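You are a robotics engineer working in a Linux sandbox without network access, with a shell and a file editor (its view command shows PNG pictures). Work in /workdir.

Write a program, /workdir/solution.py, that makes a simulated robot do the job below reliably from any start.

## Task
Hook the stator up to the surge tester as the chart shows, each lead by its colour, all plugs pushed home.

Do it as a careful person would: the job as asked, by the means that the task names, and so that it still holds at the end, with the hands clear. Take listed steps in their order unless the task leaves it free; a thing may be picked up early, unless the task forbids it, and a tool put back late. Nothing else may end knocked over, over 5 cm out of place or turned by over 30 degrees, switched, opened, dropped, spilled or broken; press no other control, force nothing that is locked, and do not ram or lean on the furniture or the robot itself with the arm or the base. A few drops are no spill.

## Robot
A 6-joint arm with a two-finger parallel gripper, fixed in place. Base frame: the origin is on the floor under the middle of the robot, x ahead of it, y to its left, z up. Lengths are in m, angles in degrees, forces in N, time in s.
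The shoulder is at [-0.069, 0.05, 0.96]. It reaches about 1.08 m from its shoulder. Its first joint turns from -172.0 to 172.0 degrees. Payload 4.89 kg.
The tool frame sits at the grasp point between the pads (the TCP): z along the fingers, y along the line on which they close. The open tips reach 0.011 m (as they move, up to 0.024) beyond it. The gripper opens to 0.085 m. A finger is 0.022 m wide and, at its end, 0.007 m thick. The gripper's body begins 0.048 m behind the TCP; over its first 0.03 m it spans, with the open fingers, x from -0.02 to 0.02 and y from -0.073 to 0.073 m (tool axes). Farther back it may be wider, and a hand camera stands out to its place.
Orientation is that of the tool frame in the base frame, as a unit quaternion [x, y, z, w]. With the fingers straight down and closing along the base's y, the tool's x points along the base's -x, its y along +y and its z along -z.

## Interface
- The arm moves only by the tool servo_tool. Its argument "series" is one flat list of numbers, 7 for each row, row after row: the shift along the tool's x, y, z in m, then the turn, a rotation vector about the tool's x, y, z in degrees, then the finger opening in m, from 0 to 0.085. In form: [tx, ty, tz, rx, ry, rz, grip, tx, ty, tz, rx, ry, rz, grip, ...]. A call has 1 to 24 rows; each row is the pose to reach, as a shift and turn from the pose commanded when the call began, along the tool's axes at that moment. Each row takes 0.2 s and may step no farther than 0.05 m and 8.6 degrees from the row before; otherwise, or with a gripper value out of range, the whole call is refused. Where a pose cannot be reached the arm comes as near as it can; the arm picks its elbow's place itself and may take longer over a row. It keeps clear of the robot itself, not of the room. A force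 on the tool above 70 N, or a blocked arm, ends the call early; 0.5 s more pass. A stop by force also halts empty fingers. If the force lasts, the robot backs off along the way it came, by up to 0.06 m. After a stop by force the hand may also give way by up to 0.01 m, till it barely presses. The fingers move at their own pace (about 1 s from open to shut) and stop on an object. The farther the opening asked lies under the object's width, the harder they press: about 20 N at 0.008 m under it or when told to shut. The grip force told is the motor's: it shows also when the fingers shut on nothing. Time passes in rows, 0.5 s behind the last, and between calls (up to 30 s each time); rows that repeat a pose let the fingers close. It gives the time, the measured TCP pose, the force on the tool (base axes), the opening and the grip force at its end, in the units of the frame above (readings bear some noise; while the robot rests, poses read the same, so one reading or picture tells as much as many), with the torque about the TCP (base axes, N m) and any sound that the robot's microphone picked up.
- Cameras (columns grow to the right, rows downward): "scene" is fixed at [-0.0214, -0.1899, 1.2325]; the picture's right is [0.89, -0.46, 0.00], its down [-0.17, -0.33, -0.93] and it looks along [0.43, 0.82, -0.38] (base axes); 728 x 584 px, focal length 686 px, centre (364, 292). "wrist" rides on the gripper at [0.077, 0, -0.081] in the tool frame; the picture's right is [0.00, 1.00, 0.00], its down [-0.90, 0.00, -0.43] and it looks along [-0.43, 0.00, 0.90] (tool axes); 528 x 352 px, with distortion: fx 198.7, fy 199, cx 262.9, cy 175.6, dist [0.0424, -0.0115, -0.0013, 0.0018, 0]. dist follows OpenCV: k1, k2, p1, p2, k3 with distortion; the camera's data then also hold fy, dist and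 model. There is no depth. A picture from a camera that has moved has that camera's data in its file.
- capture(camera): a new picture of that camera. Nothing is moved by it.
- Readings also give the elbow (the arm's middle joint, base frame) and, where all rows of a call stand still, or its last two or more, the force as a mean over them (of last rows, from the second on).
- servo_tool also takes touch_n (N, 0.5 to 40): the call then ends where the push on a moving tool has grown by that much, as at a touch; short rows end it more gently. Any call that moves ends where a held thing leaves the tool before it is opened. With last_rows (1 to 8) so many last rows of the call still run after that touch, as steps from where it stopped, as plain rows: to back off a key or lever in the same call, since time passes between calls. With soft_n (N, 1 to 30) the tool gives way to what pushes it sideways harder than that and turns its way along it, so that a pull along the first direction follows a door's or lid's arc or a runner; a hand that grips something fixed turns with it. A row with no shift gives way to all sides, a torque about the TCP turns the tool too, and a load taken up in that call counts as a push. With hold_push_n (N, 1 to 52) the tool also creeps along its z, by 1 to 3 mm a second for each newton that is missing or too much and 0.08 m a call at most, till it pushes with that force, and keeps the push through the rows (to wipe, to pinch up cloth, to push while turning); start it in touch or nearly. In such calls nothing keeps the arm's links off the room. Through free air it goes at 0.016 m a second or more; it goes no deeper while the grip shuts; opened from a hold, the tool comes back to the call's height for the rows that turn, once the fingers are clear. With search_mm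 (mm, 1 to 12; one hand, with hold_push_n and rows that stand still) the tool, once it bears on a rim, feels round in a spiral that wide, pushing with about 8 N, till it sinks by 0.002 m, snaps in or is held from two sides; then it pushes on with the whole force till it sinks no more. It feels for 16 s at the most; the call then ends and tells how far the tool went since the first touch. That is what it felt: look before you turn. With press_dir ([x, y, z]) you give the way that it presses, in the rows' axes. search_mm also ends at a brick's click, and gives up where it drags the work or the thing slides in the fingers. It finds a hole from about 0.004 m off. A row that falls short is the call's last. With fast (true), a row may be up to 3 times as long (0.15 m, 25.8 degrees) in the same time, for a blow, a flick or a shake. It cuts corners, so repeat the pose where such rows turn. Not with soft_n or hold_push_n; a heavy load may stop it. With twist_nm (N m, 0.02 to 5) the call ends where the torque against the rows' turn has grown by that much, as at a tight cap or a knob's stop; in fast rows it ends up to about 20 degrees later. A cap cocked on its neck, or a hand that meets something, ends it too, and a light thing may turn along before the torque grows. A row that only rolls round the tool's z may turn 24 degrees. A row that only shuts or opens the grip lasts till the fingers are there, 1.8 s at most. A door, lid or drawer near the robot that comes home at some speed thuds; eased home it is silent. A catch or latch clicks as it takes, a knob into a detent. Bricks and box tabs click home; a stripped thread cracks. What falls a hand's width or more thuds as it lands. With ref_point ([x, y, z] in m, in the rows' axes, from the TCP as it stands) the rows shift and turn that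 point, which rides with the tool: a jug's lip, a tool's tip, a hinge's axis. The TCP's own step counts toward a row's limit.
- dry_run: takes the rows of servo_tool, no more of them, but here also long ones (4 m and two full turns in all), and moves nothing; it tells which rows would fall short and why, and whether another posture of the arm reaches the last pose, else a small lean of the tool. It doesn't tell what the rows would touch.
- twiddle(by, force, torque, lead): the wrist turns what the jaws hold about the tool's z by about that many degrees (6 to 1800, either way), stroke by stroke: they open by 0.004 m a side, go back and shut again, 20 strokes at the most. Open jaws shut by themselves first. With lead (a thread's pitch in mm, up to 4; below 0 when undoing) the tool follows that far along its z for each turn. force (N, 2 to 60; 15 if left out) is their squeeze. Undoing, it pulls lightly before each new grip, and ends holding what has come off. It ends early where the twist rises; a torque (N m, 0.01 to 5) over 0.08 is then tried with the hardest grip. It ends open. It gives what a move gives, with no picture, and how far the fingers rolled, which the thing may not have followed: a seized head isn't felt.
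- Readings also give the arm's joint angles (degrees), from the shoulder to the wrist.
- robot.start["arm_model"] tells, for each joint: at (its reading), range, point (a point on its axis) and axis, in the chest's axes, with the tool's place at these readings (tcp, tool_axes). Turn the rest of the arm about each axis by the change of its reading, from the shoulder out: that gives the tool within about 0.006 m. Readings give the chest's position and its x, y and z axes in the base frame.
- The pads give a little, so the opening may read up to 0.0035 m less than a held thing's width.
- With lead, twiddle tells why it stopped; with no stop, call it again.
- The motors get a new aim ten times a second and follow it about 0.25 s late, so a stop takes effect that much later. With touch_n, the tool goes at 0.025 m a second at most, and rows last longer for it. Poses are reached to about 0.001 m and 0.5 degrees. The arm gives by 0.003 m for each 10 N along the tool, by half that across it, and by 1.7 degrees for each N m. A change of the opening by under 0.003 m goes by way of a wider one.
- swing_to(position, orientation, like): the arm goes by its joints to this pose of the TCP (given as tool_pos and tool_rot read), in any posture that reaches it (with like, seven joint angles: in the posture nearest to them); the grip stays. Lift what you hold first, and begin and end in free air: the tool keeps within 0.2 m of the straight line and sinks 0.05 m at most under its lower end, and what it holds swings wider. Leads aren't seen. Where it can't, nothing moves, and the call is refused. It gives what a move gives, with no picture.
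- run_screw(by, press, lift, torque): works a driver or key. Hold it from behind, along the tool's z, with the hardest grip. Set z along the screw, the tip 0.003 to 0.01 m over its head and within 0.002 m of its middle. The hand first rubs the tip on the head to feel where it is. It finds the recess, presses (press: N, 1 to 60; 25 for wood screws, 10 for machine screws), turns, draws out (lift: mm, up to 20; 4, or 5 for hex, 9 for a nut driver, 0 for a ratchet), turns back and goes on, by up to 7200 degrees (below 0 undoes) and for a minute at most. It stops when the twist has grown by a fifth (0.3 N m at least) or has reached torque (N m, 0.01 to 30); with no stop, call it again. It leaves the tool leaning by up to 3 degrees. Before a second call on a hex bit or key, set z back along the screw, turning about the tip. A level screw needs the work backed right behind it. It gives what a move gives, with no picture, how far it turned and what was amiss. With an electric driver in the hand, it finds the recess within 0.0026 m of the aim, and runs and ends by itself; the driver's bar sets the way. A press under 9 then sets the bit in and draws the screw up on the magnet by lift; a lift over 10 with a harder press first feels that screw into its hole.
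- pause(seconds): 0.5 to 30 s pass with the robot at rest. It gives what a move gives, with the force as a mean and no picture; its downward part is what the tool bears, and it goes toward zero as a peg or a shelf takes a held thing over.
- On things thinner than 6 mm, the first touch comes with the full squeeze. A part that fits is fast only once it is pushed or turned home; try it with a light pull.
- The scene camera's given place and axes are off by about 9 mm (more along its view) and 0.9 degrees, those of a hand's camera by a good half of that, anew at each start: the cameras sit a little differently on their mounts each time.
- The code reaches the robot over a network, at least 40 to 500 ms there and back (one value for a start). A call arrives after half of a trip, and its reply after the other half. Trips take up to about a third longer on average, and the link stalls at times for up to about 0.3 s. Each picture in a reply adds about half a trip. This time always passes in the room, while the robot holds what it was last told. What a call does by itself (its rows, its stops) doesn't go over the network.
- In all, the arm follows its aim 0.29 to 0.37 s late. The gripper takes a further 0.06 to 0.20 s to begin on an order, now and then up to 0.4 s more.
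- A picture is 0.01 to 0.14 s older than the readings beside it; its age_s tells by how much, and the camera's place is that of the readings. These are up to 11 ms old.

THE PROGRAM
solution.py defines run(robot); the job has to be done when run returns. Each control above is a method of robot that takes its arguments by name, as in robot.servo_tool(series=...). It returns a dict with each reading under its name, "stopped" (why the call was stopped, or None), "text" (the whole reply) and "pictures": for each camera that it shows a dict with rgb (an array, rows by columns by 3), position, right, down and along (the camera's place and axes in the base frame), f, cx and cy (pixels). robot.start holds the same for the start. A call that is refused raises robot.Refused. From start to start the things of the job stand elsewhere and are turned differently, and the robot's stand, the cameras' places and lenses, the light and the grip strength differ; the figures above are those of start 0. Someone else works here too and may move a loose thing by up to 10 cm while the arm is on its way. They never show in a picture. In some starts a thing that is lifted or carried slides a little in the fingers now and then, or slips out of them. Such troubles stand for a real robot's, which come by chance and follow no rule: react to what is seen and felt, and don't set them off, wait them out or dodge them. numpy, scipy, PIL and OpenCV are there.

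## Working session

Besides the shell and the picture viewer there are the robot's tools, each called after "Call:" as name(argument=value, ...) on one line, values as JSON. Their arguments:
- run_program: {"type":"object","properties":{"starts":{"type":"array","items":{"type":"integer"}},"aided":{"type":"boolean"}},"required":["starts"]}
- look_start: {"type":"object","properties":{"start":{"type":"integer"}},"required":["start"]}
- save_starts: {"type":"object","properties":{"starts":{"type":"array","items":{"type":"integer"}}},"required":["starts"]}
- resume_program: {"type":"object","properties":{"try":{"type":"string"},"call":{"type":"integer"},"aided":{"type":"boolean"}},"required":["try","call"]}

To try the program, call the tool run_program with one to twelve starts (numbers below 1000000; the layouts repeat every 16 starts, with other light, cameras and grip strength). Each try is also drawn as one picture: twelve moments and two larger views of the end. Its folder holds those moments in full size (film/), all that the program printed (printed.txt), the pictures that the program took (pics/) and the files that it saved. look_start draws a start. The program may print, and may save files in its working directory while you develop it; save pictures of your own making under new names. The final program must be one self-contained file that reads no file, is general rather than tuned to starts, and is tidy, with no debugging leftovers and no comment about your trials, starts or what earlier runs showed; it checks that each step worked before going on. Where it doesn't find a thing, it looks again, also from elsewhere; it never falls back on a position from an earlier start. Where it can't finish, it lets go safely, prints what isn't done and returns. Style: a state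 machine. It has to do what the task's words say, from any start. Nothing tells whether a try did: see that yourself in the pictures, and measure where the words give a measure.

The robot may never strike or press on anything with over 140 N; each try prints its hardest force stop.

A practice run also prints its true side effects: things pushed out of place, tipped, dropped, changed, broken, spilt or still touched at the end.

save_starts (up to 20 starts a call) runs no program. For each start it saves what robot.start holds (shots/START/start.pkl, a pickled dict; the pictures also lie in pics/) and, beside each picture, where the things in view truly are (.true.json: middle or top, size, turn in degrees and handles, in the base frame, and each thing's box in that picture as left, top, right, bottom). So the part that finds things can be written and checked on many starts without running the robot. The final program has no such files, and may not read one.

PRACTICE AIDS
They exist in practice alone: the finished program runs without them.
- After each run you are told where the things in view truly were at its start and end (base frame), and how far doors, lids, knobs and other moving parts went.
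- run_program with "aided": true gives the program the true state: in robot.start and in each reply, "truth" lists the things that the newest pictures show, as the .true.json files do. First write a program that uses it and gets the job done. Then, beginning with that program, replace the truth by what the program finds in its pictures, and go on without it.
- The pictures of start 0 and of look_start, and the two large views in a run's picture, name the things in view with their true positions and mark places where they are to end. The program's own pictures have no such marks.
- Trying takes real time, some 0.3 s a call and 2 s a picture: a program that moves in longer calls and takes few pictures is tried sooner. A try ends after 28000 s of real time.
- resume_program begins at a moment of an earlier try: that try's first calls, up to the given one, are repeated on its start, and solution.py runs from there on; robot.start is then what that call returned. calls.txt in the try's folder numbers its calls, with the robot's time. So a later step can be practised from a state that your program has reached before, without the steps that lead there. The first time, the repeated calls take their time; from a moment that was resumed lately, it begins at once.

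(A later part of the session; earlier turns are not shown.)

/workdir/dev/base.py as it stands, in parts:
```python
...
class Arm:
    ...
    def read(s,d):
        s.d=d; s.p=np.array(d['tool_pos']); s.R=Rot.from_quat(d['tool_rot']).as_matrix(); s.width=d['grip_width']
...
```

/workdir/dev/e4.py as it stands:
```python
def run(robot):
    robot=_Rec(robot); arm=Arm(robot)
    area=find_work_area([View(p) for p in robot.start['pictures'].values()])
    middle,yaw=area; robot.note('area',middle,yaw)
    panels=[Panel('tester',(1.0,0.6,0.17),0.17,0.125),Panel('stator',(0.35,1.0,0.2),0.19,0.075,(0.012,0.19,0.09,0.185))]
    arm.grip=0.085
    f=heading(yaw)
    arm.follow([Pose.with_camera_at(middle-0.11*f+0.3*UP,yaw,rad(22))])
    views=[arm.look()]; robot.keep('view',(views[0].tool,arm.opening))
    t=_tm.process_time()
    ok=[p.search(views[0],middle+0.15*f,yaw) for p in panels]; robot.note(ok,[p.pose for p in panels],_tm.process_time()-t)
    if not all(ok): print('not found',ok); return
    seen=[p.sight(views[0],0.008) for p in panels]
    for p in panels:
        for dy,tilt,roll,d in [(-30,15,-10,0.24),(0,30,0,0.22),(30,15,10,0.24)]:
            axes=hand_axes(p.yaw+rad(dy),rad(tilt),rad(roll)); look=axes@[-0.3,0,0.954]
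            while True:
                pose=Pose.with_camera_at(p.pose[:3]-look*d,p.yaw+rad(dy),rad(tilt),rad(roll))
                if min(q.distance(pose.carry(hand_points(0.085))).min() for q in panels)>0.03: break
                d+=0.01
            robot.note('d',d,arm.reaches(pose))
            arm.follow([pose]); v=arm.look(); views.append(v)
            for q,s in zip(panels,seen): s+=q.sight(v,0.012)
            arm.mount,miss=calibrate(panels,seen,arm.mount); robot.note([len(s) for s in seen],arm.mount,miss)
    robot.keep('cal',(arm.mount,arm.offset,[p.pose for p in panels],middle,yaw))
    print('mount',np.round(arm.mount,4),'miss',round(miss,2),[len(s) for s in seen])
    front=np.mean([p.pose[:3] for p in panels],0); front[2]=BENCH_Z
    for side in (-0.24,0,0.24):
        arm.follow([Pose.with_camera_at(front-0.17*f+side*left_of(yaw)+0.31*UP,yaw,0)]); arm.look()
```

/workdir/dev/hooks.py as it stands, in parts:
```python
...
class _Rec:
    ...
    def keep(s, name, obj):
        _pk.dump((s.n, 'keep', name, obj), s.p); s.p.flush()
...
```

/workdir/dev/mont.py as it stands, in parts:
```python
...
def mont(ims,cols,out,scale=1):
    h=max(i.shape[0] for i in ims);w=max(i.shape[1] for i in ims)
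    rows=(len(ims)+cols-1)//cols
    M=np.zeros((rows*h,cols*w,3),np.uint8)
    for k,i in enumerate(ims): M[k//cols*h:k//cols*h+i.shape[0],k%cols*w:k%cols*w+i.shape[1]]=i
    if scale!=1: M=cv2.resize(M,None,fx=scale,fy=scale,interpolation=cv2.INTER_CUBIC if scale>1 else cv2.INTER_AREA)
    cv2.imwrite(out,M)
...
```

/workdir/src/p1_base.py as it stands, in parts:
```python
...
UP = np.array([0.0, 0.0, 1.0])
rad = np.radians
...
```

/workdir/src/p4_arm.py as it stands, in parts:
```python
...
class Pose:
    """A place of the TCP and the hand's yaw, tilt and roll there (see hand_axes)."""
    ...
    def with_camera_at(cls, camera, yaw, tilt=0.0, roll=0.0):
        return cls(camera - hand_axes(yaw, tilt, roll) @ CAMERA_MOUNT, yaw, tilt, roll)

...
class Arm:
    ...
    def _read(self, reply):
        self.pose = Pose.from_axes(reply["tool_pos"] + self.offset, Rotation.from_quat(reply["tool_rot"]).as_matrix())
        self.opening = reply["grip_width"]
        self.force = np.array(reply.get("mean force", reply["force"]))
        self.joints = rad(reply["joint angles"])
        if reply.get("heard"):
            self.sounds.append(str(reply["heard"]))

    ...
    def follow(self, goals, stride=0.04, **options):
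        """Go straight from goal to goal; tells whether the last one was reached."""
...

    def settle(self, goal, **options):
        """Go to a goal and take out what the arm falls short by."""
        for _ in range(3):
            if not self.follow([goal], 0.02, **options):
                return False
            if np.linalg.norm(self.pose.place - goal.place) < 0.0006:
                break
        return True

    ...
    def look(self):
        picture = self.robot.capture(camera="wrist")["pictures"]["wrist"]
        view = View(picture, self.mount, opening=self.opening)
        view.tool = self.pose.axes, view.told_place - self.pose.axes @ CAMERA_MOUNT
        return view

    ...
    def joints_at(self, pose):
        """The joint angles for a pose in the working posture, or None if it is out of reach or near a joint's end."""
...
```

View /workdir/runs/009_start37/film.png

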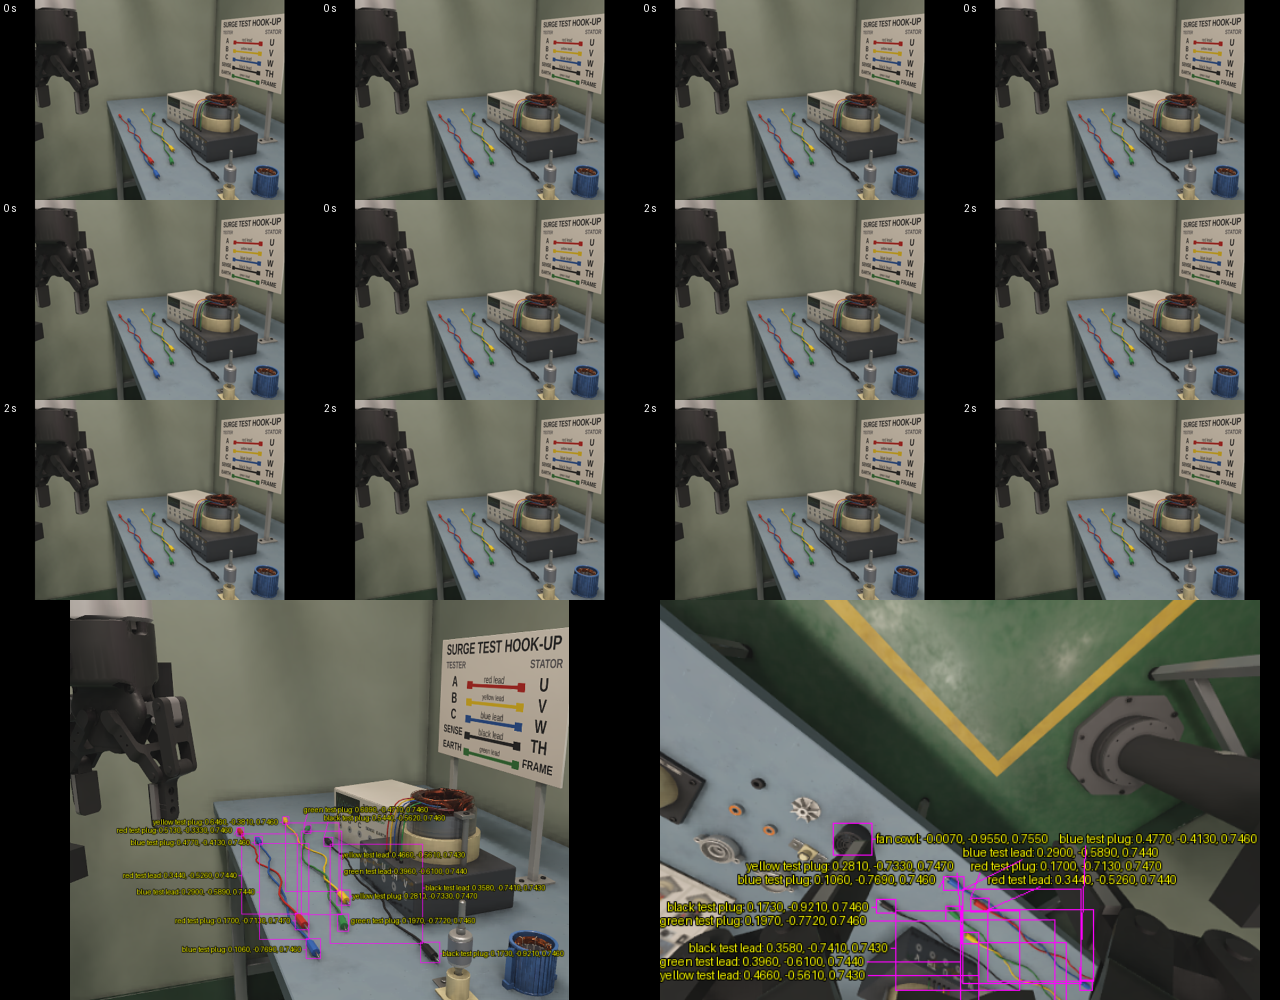

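```bash
cd /workdir && python3 - <<'E'
import pickle,numpy as np,glob,os
S=sorted([int(x) for x in os.listdir('shots')],key=lambda s:(s%16,s))
for s in S:
    d=pickle.load(open(f'shots/{s}/start.pkl','rb'))
    if s%16 in (1,4,5,0): print(s,s%16,d['tool_pos'],d['joint angles'][:2],'elbow',d['elbow'],'cam',np.round(d['pictures']['scene']['position'],2))
E
```

```text
0 0 [0.1372, 0.5678, 1.0689] [68.7, 9.6] elbow [0.0799, 0.0684, 1.38] cam [-0.02 -0.19  1.23]
16 0 [0.0029, 0.4566, 1.068] [80.2, -6.1] elbow [0.0439, -0.0436, 1.3804] cam [ 0.05 -0.25  1.14]
32 0 [0.3399, 0.3497, 1.061] [33.9, -7.7] elbow [0.0069, -0.028, 1.3796] cam [ 0.22 -0.29  1.14]
1 1 [-0.0497, -0.558, 1.1289] [-114.7, 8.2] elbow [0.0419, -0.0575, 1.3809] cam [-0.5  -0.66  1.17]
17 1 [0.4, -0.1882, 1.1279] [-49.0, -17.4] elbow [-0.0192, 0.1009, 1.3649] cam [-0.16 -0.8   1.66]
33 1 [0.0082, -0.4632, 1.1104] [-113.0, -6.0] elbow [0.0837, 0.037, 1.3807] cam [-0.52 -0.57  1.11]
4 4 [0.3133, -0.4982, 1.1443] [-76.9, 6.9] elbow [0.0777, -0.0496, 1.3829] cam [ 0.48 -0.93  1.53]
20 4 [0.4088, -0.3673, 1.1295] [-61.8, -0.5] elbow [0.0637, 0.008, 1.3867] cam [ 0.37 -1.06  1.86]
36 4 [0.29, -0.5242, 1.0794] [-79.9, 9.3] elbow [0.0793, -0.0684, 1.378] cam [ 0.21 -1.15  1.72]
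654324 4 [0.6293, -0.0583, 1.0688] [-19.4, 9.5] elbow [0.1287, -0.0162, 1.3785] cam [ 0.3  -1.07  1.19]
5 5 [0.36, -0.4795, 1.0713] [-71.7, 8.6] elbow [0.0861, -0.059, 1.3815] cam [-0.49 -0.64  1.12]
21 5 [0.2427, -0.5053, 1.1246] [-84.6, 3.9] elbow [0.0674, -0.0317, 1.3852] cam [-0.43 -0.87  1.17]
37 5 [-0.1862, -0.7533, 1.0252] [-117.8, 42.9] elbow [-0.0691, -0.258, 1.272] cam [-0.5  -1.12  1.14]
999989 5 [0.0815, -0.5544, 1.1368] [-101.8, 6.3] elbow [0.0579, -0.0457, 1.381] cam [-0.45 -0.83  1.16]
```

```bash
cd /workdir && cat > solution.py <<'E'
import numpy as np
def run(robot):
    def dry(*r):
        d=robot.dry_run(series=[float(x) for x in r]+[0.085]); print(r,'|',d['text'][:330].replace('\n',' ; '))
    dry(-.036,.012,.002,0,0,0)
    dry(0,0,-.03,0,0,0)
    dry(0,0,.03,0,0,0)
    dry(0,.03,0,0,0,0)
    dry(0,-.03,0,0,0,0)
    dry(.03,0,0,0,0,0)
    dry(-.03,0,0,0,0,0)
    dry(0,0,0,0,0,5)
    dry(0,0,0,0,-5,0)
    try:
        d=robot.swing_to(position=[0.25,-0.5,1.05],orientation=[0,1,0,0]); print(d['text'])
    except robot.Refused as e: print('refused',e)
E
```

```text
(no output)
```

Call:
run_program(starts=[37])

```text
start 37: the program ran to its end; ended at 4 s after 10 calls; force stops 0; side effects: none; picture: runs/010_start37/film.png
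truly, at the start (base frame, m): red test lead middle [0.344, -0.526, 0.744]; red test plug middle [0.513, -0.333, 0.746], turned -40.0 degrees; red test plug middle [0.17, -0.713, 0.747], turned 160.0 degrees; yellow test lead middle [0.466, -0.561, 0.743]; yellow test plug middle [0.646, -0.381, 0.746], turned -41.0 degrees; yellow test plug middle [0.281, -0.733, 0.747], turned -63.0 degrees; blue test lead middle [0.29, -0.589, 0.744]; blue test plug middle [0.477, -0.413, 0.746], turned 136.0 degrees; blue test plug middle [0.106, -0.769, 0.746], turned -42.0 degrees; black test lead middle [0.358, -0.741, 0.743]; black test plug middle [0.544, -0.562, 0.746], turned -44.0 degrees; black test plug middle [0.173, -0.921, 0.746], turned 130.0 degrees; green test lead middle [0.396, -0.61, 0.744]; green test plug middle [0.609, -0.471, 0.746], turned -71.0 degrees; green test plug middle [0.197, -0.772, 0.746], turned 126.0 degrees; fan cowl middle [-0.007, -0.955, 0.755], turned -135.0 degrees
truly, at the end (base frame, m): red test lead middle [0.344, -0.526, 0.744]; red test plug middle [0.513, -0.333, 0.746], turned -40.0 degrees; red test plug middle [0.17, -0.713, 0.747], turned 160.0 degrees; yellow test lead middle [0.466, -0.561, 0.743]; yellow test plug middle [0.646, -0.381, 0.746], turned -41.0 degrees; yellow test plug middle [0.281, -0.733, 0.747], turned -63.0 degrees; blue test lead middle [0.29, -0.589, 0.744]; blue test plug middle [0.477, -0.413, 0.746], turned 136.0 degrees; blue test plug middle [0.106, -0.769, 0.746], turned -42.0 degrees; black test lead middle [0.358, -0.741, 0.743]; black test plug middle [0.544, -0.562, 0.746], turned -44.0 degrees; black test plug middle [0.173, -0.921, 0.746], turned 130.0 degrees; green test lead middle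 [0.396, -0.61, 0.744]; green test plug middle [0.609, -0.471, 0.746], turned -71.0 degrees; green test plug middle [0.197, -0.772, 0.746], turned 126.0 degrees
(-0.036, 0.012, 0.002, 0, 0, 0) | would fall short: row 1 (row 1: the arm would meet the robot's body; short by 0.038 m and 0.0 degrees; no clear posture reaches the last pose from here; it does with the tool turned by [0.0, 15.0, 0.0] degrees about the base axes)
(0, 0, -0.03, 0, 0, 0) | every row is in reach
(0, 0, 0.03, 0, 0, 0) | every row is in reach
(0, 0.03, 0, 0, 0, 0) | would fall short: row 1 (row 1: the arm would meet the robot's body; short by 0.03 m and 0.0 degrees; no clear posture reaches the last pose from here; it does with the tool turned by [11.0, 11.0, 0.0] degrees about the base axes)
(0, -0.03, 0, 0, 0, 0) | every row is in reach
(0.03, 0, 0, 0, 0, 0) | would fall short: row 1 (row 1: the arm would meet the robot's body; short by 0.026 m and 0.0 degrees; another posture of the arm reaches the last pose)
(-0.03, 0, 0, 0, 0, 0) | every row is in reach
(0, 0, 0, 0, 0, 5) | every row is in reach
(0, 0, 0, 0, -5, 0) | would fall short: row 1 (row 1: the arm would meet the robot's body; short by 0.0 m and 4.0 degrees; no clear posture reaches the last pose from here; it does with the tool turned by [0.0, 15.0, 0.0] degrees about the base axes)
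time_s: 3.8
tool_pos: [0.2508, -0.4996, 1.0497]
tool_rot: [0.0, 1.0, -0.001, -0.001]
force: [-0.4, 0.1, -0.2]
wrist_torque: [0.03, 0.01, 0.01]
grip_width: 0.0849
grip_force: 0.2
joint angles: [-83.6, 4.9, 0.0, 98.6, 103.6, 90.1, -83.6]
elbow: [0.0702, -0.0356, 1.3849]
chest position: [0.0002, 0.0002, 0.96]
chest axes: [[1.0, 0.0002, 0.0], [-0.0002, 1.0, 0.0], [0.0, 0.0, 1.0]]
```

```bash
cd /workdir && ls runs/006_start0/pics runs/009_start17/pics | head -70; cat dev/mont.py; python3 dev/mont.py 3 0.8 $(ls runs/006_start0/pics/*wrist.png | tail -12)
```

```text
runs/006_start0/pics:
000_scene.json
000_scene.png
000_wrist.json
000_wrist.png
004_wrist.json
004_wrist.png
006_wrist.json
006_wrist.png
012_wrist.json
012_wrist.png
014_wrist.json
014_wrist.png
015_scene.json
015_scene.png
017_wrist.json
017_wrist.png
019_wrist.json
019_wrist.png
021_scene.json
021_scene.png
027_wrist.json
027_wrist.png
034_wrist.json
034_wrist.png
039_wrist.json
039_wrist.png
043_wrist.json
043_wrist.png
046_wrist.json
046_wrist.png
048_wrist.json
048_wrist.png
049_scene.json
049_scene.png

runs/009_start17/pics:
000_scene.json
000_scene.png
000_wrist.json
000_wrist.png
002_wrist.json
002_wrist.png
005_wrist.json
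005_wrist.png
007_wrist.json
007_wrist.png
009_wrist.json
009_wrist.png
012_wrist.json
012_wrist.png
014_wrist.json
014_wrist.png
016_wrist.json
016_wrist.png
019_wrist.json
019_wrist.png
021_wrist.json
021_wrist.png
023_wrist.json
023_wrist.png
import sys,cv2,numpy as np,glob
def mont(ims,cols,out,scale=1):
    h=max(i.shape[0] for i in ims);w=max(i.shape[1] for i in ims)
    rows=(len(ims)+cols-1)//cols
    M=np.zeros((rows*h,cols*w,3),np.uint8)
    for k,i in enumerate(ims): M[k//cols*h:k//cols*h+i.shape[0],k%cols*w:k%cols*w+i.shape[1]]=i
    if scale!=1: M=cv2.resize(M,None,fx=scale,fy=scale,interpolation=cv2.INTER_CUBIC if scale>1 else cv2.INTER_AREA)
    cv2.imwrite(out,M)
if __name__=='__main__':
    cols=int(sys.argv[1]); scale=float(sys.argv[2]); ims=[]
    for f in sys.argv[3:]:
        i=cv2.imread(f); cv2.putText(i,f.split('/')[-1][:-4],(4,14),0,0.45,(0,255,255),1); ims.append(i)
    mont(ims,cols,'tmp/m.png',scale)
```

View /workdir/tmp/m.png

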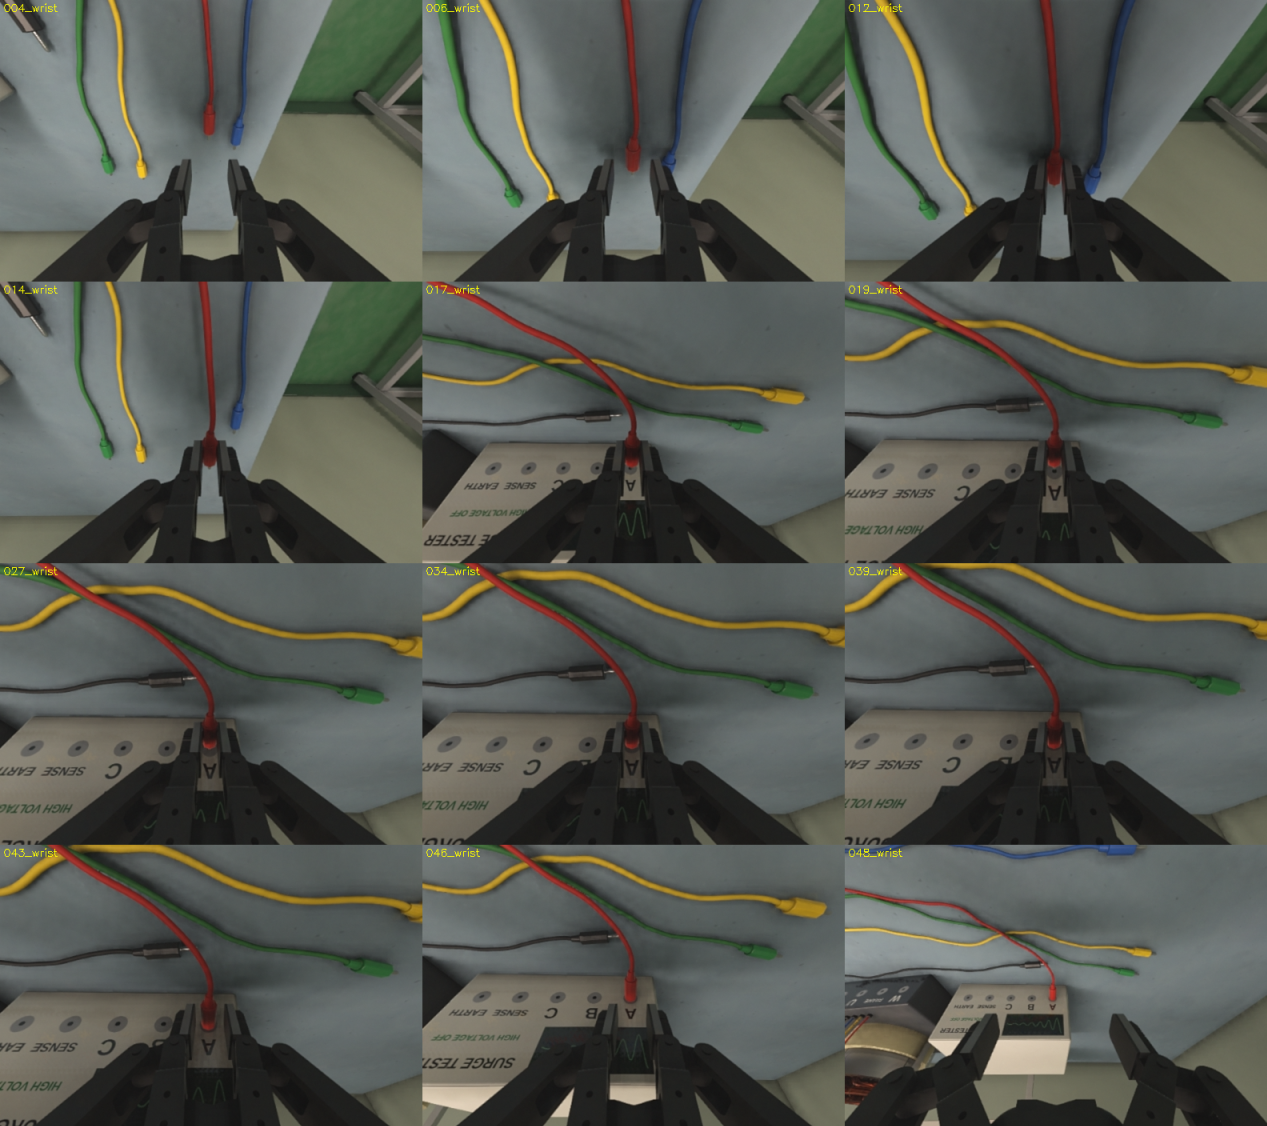

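```bash
cd /workdir && python3 - <<'E'
import cv2,sys
sys.path.insert(0,'dev')
from mont import mont
ims=[]
for n in (6,12,14,17,19,27,39,46):
    i=cv2.imread(f'runs/006_start0/pics/{n:03d}_wrist.png')[160:270,223:303]
    i=cv2.resize(cv2.convertScaleAbs(i,alpha=1.6),None,fx=4,fy=4,interpolation=cv2.INTER_CUBIC); cv2.putText(i,str(n),(4,14),0,0.5,(0,255,255),1); ims.append(i)
mont(ims,4,'tmp/m.png')
E
```

```text
(no output)
```

View /workdir/tmp/m.png

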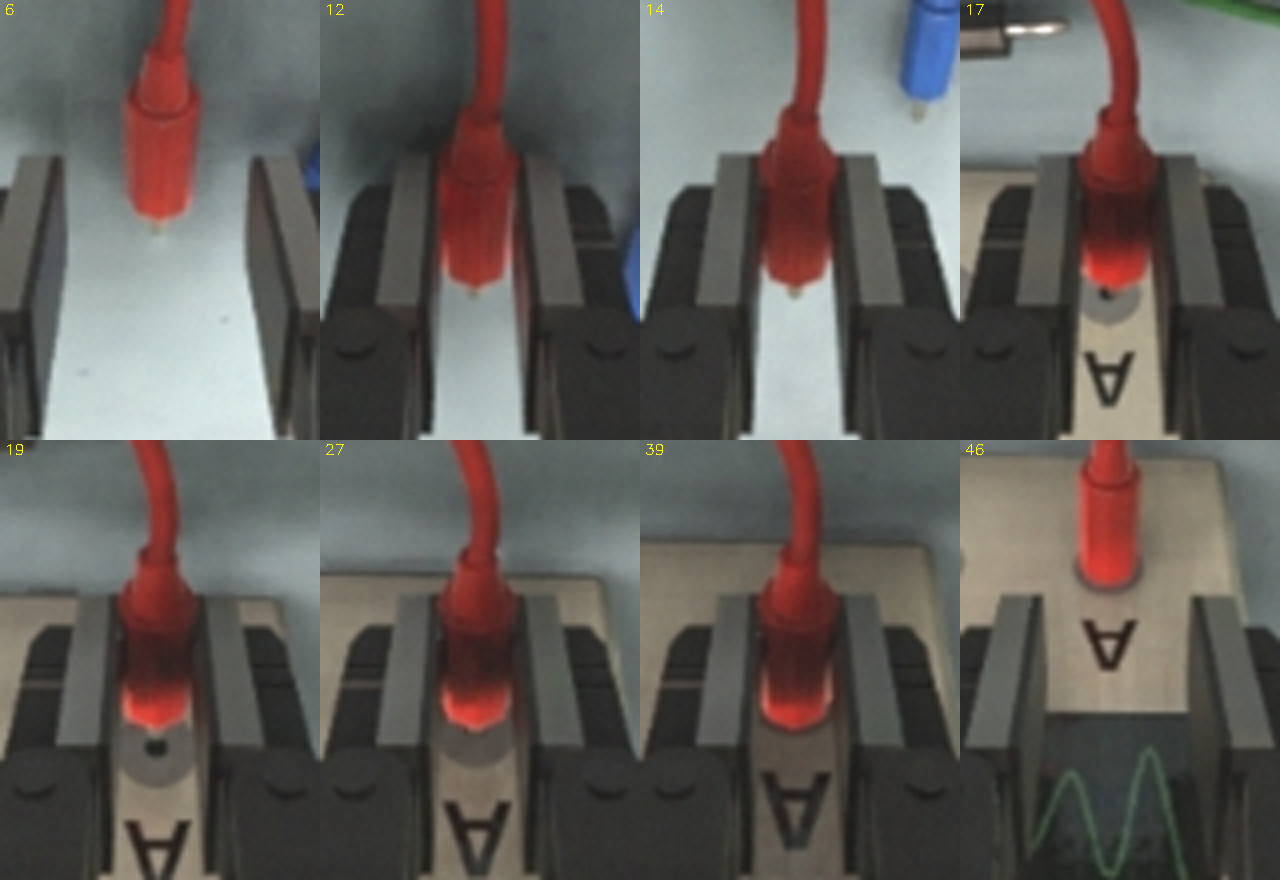

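```bash
cd /workdir && python3 dev/mont.py 3 0.85 $(for s in 17 20 24; do ls runs/009_start$s/pics/*wrist.png | tail -3; done); cat runs/009_start17/pics/023_wrist.json | head -c 600; cat dev/base.py
```

```text
{"position": [0.4729, -0.3356, 1.0513], "right": [0.6764, 0.7365, 0.0027], "down": [0.6644, -0.6118, 0.4292], "along": [0.3179, -0.2885, -0.9032], "f": 198.7, "cx": 262.9, "cy": 175.6, "fy": 199.0, "dist": [0.0424, -0.0115, -0.0013, 0.0018, 0], "model": "radial", "age_s": 0.037}import numpy as np, cv2, pickle, time
from scipy.spatial.transform import Rotation as Rot
UP=np.array([0,0,1.])
def heading(a): return np.array([np.cos(a),np.sin(a),0.])
def hand_axes(yaw,tilt,roll=0.):
    """camera behind; fingers lean forward along yaw by tilt"""
    f=heading(yaw)
    z=np.sin(tilt)*f-np.cos(tilt)*UP
    x=-np.cos(tilt)*f-np.sin(tilt)*UP
    R=np.column_stack([x,np.cross(z,x),z])
    return Rot.from_rotvec(f*roll).as_matrix()@R
class Arm:
    def __init__(s,robot):
        s.r=robot; s.read(robot.start); s.sync(); s.grip=min(0.085,s.width); s.log=[]
    def read(s,d):
        s.d=d; s.p=np.array(d['tool_pos']); s.R=Rot.from_quat(d['tool_rot']).as_matrix(); s.width=d['grip_width']
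    def sync(s): s.cp=s.p.copy(); s.cR=s.R.copy()
    def go(s,R=None,p=None,grip=None,step=0.04,turn=8,hold=0,tag='',**o):
        R=s.cR if R is None else R; p=s.cp if p is None else np.array(p,float)
        if grip is not None: s.grip=grip
        R0,p0=s.cR,s.cp
        rv=Rot.from_matrix(R0.T@R).as_rotvec()
        n=max(1,int(np.ceil(max(np.linalg.norm(p-p0)/step,np.degrees(np.linalg.norm(rv))/turn))))
        poses=[(R0@Rot.from_rotvec(rv*k/n).as_matrix(),p0+(p-p0)*k/n) for k in range(1,n+1)]+[(R,p)]*hold
        while poses:
            part,poses=poses[:20],poses[20:]
            ser=[]
            for Rk,pk in part:
                ser+=list(s.cR.T@(pk-s.cp))+list(Rot.from_matrix(s.cR.T@Rk).as_rotvec(degrees=True))+[s.grip]
            d=s.r.servo_tool(series=[float(v) for v in ser],**o); s.read(d)
            s.cR,s.cp=part[-1]
            if d['stopped'] or 'hold_push_n' in o: s.sync(); break
        extra={k.replace('grip_','g').replace('wrist_torque','T'):v for k,v in d.items() if k not in('text','truth','pictures','tool_pos','tool_rot','elbow','chest position','chest axes','time_s','joint angles','stops so far',"joints allow a turn about the tool's z of") and v is not None and not k.startswith('stopped in') and not (k=='force' and 'mean force' in d)}
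        print(tag,'t',d['time_s'],'p',s.p,'err',np.round((s.p-p)*1000,1),np.round(Rot.from_matrix(s.R@R.T).as_rotvec(degrees=True),2),' '.join(f'{k}={v}' for k,v in extra.items()))
        return d
    def shot(s,cam='wrist',tag=''):
        d=s.r.capture(camera=cam)
        s.log.append(dict(cam=cam,tag=tag,pic=d['pictures'][cam],p=s.p,R=s.R,width=s.width,cp=s.cp,cR=s.cR,q=s.d['joint angles'],truth=d.get('truth')))
        pickle.dump(s.log,open('log.pkl','wb'))
        return d
```

View /workdir/tmp/m.png

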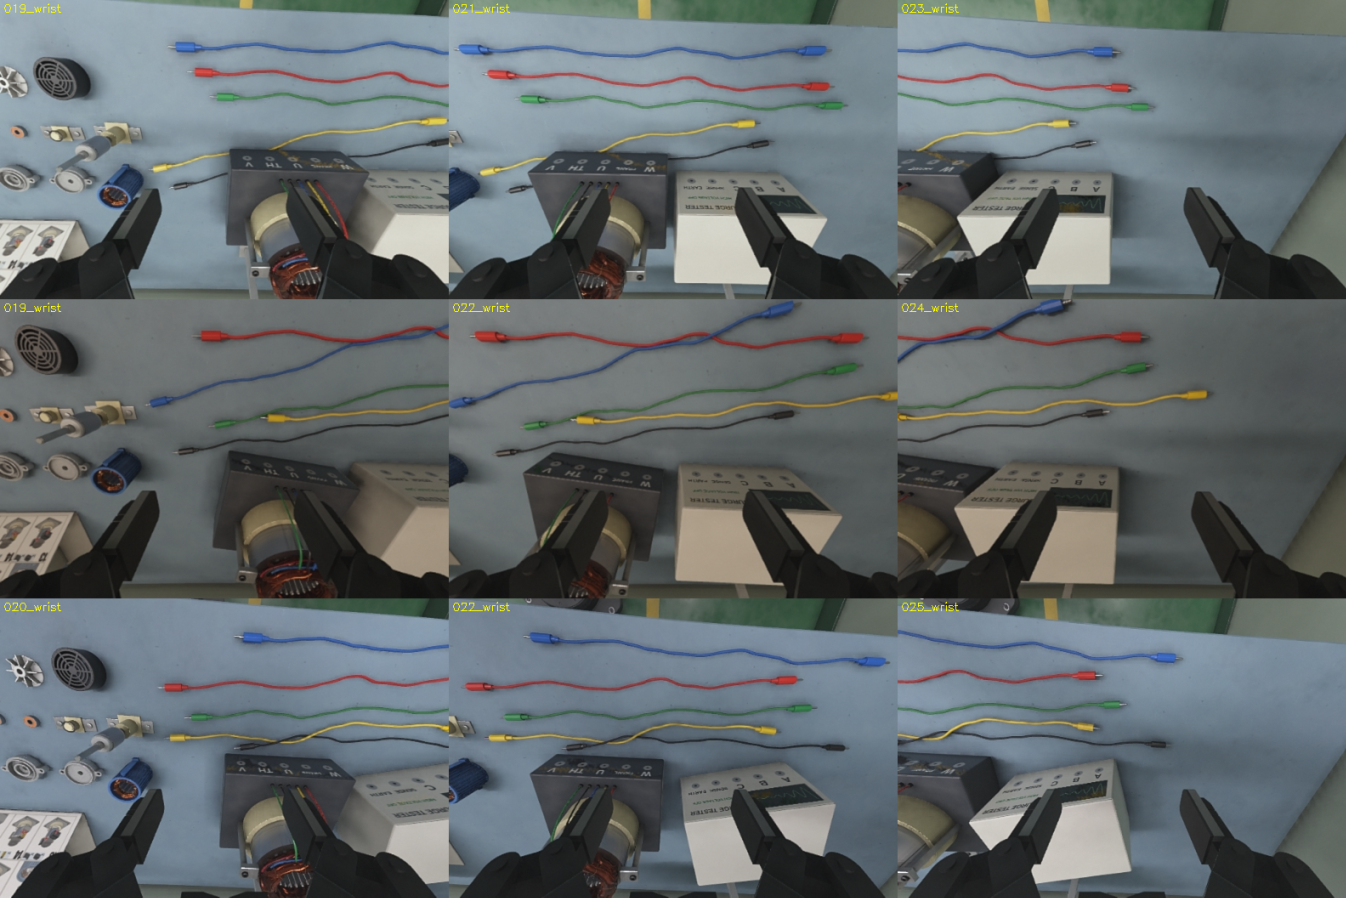

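```bash
cd /workdir && python3 - <<'E'
s=open('src/p4_arm.py').read()
s=s.replace('''    def settle(self, goal''','''    def swing(self, goal):
        """Go to a pose in free air by the joints, where the straight way is barred."""
        joints = self.joints_at(goal)
        like = {} if joints is None else {"like": np.degrees(joints).tolist()}
        try:
            self.reply = self.robot.swing_to(position=(goal.place - self.offset).tolist(),
                                             orientation=Rotation.from_matrix(goal.axes).as_quat().tolist(), **like)
        except self.robot.Refused:
            return False
        self._read(self.reply)
        return not self.reply["stopped"]

    def settle(self, goal''')
open('src/p4_arm.py','w').write(s)
s=open('dev/e4.py').read()
s=s.replace("    arm.follow([Pose.with_camera_at(middle-0.11*f+0.3*UP,yaw,rad(22))])","    g=Pose.with_camera_at(middle-0.11*f+0.3*UP,yaw,rad(22))\n    arm.follow([g]) or arm.swing(g)")
s=s.replace("0.31*UP,yaw,0)]); arm.look()","0.31*UP,yaw,rad(-8))]); v=arm.look(); robot.keep('view',(v.tool,arm.opening))")
s=s.replace("print('mount',np.round(arm.mount,4),'miss',round(miss,2),[len(s) for s in seen])","print(round(miss,2),[len(s) for s in seen])")
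open('dev/e4.py','w').write(s)
E
cat src/p1_base.py src/p2_panel.py src/p4_arm.py dev/hooks.py dev/e4.py > solution.py
```

```text
(no output)
```

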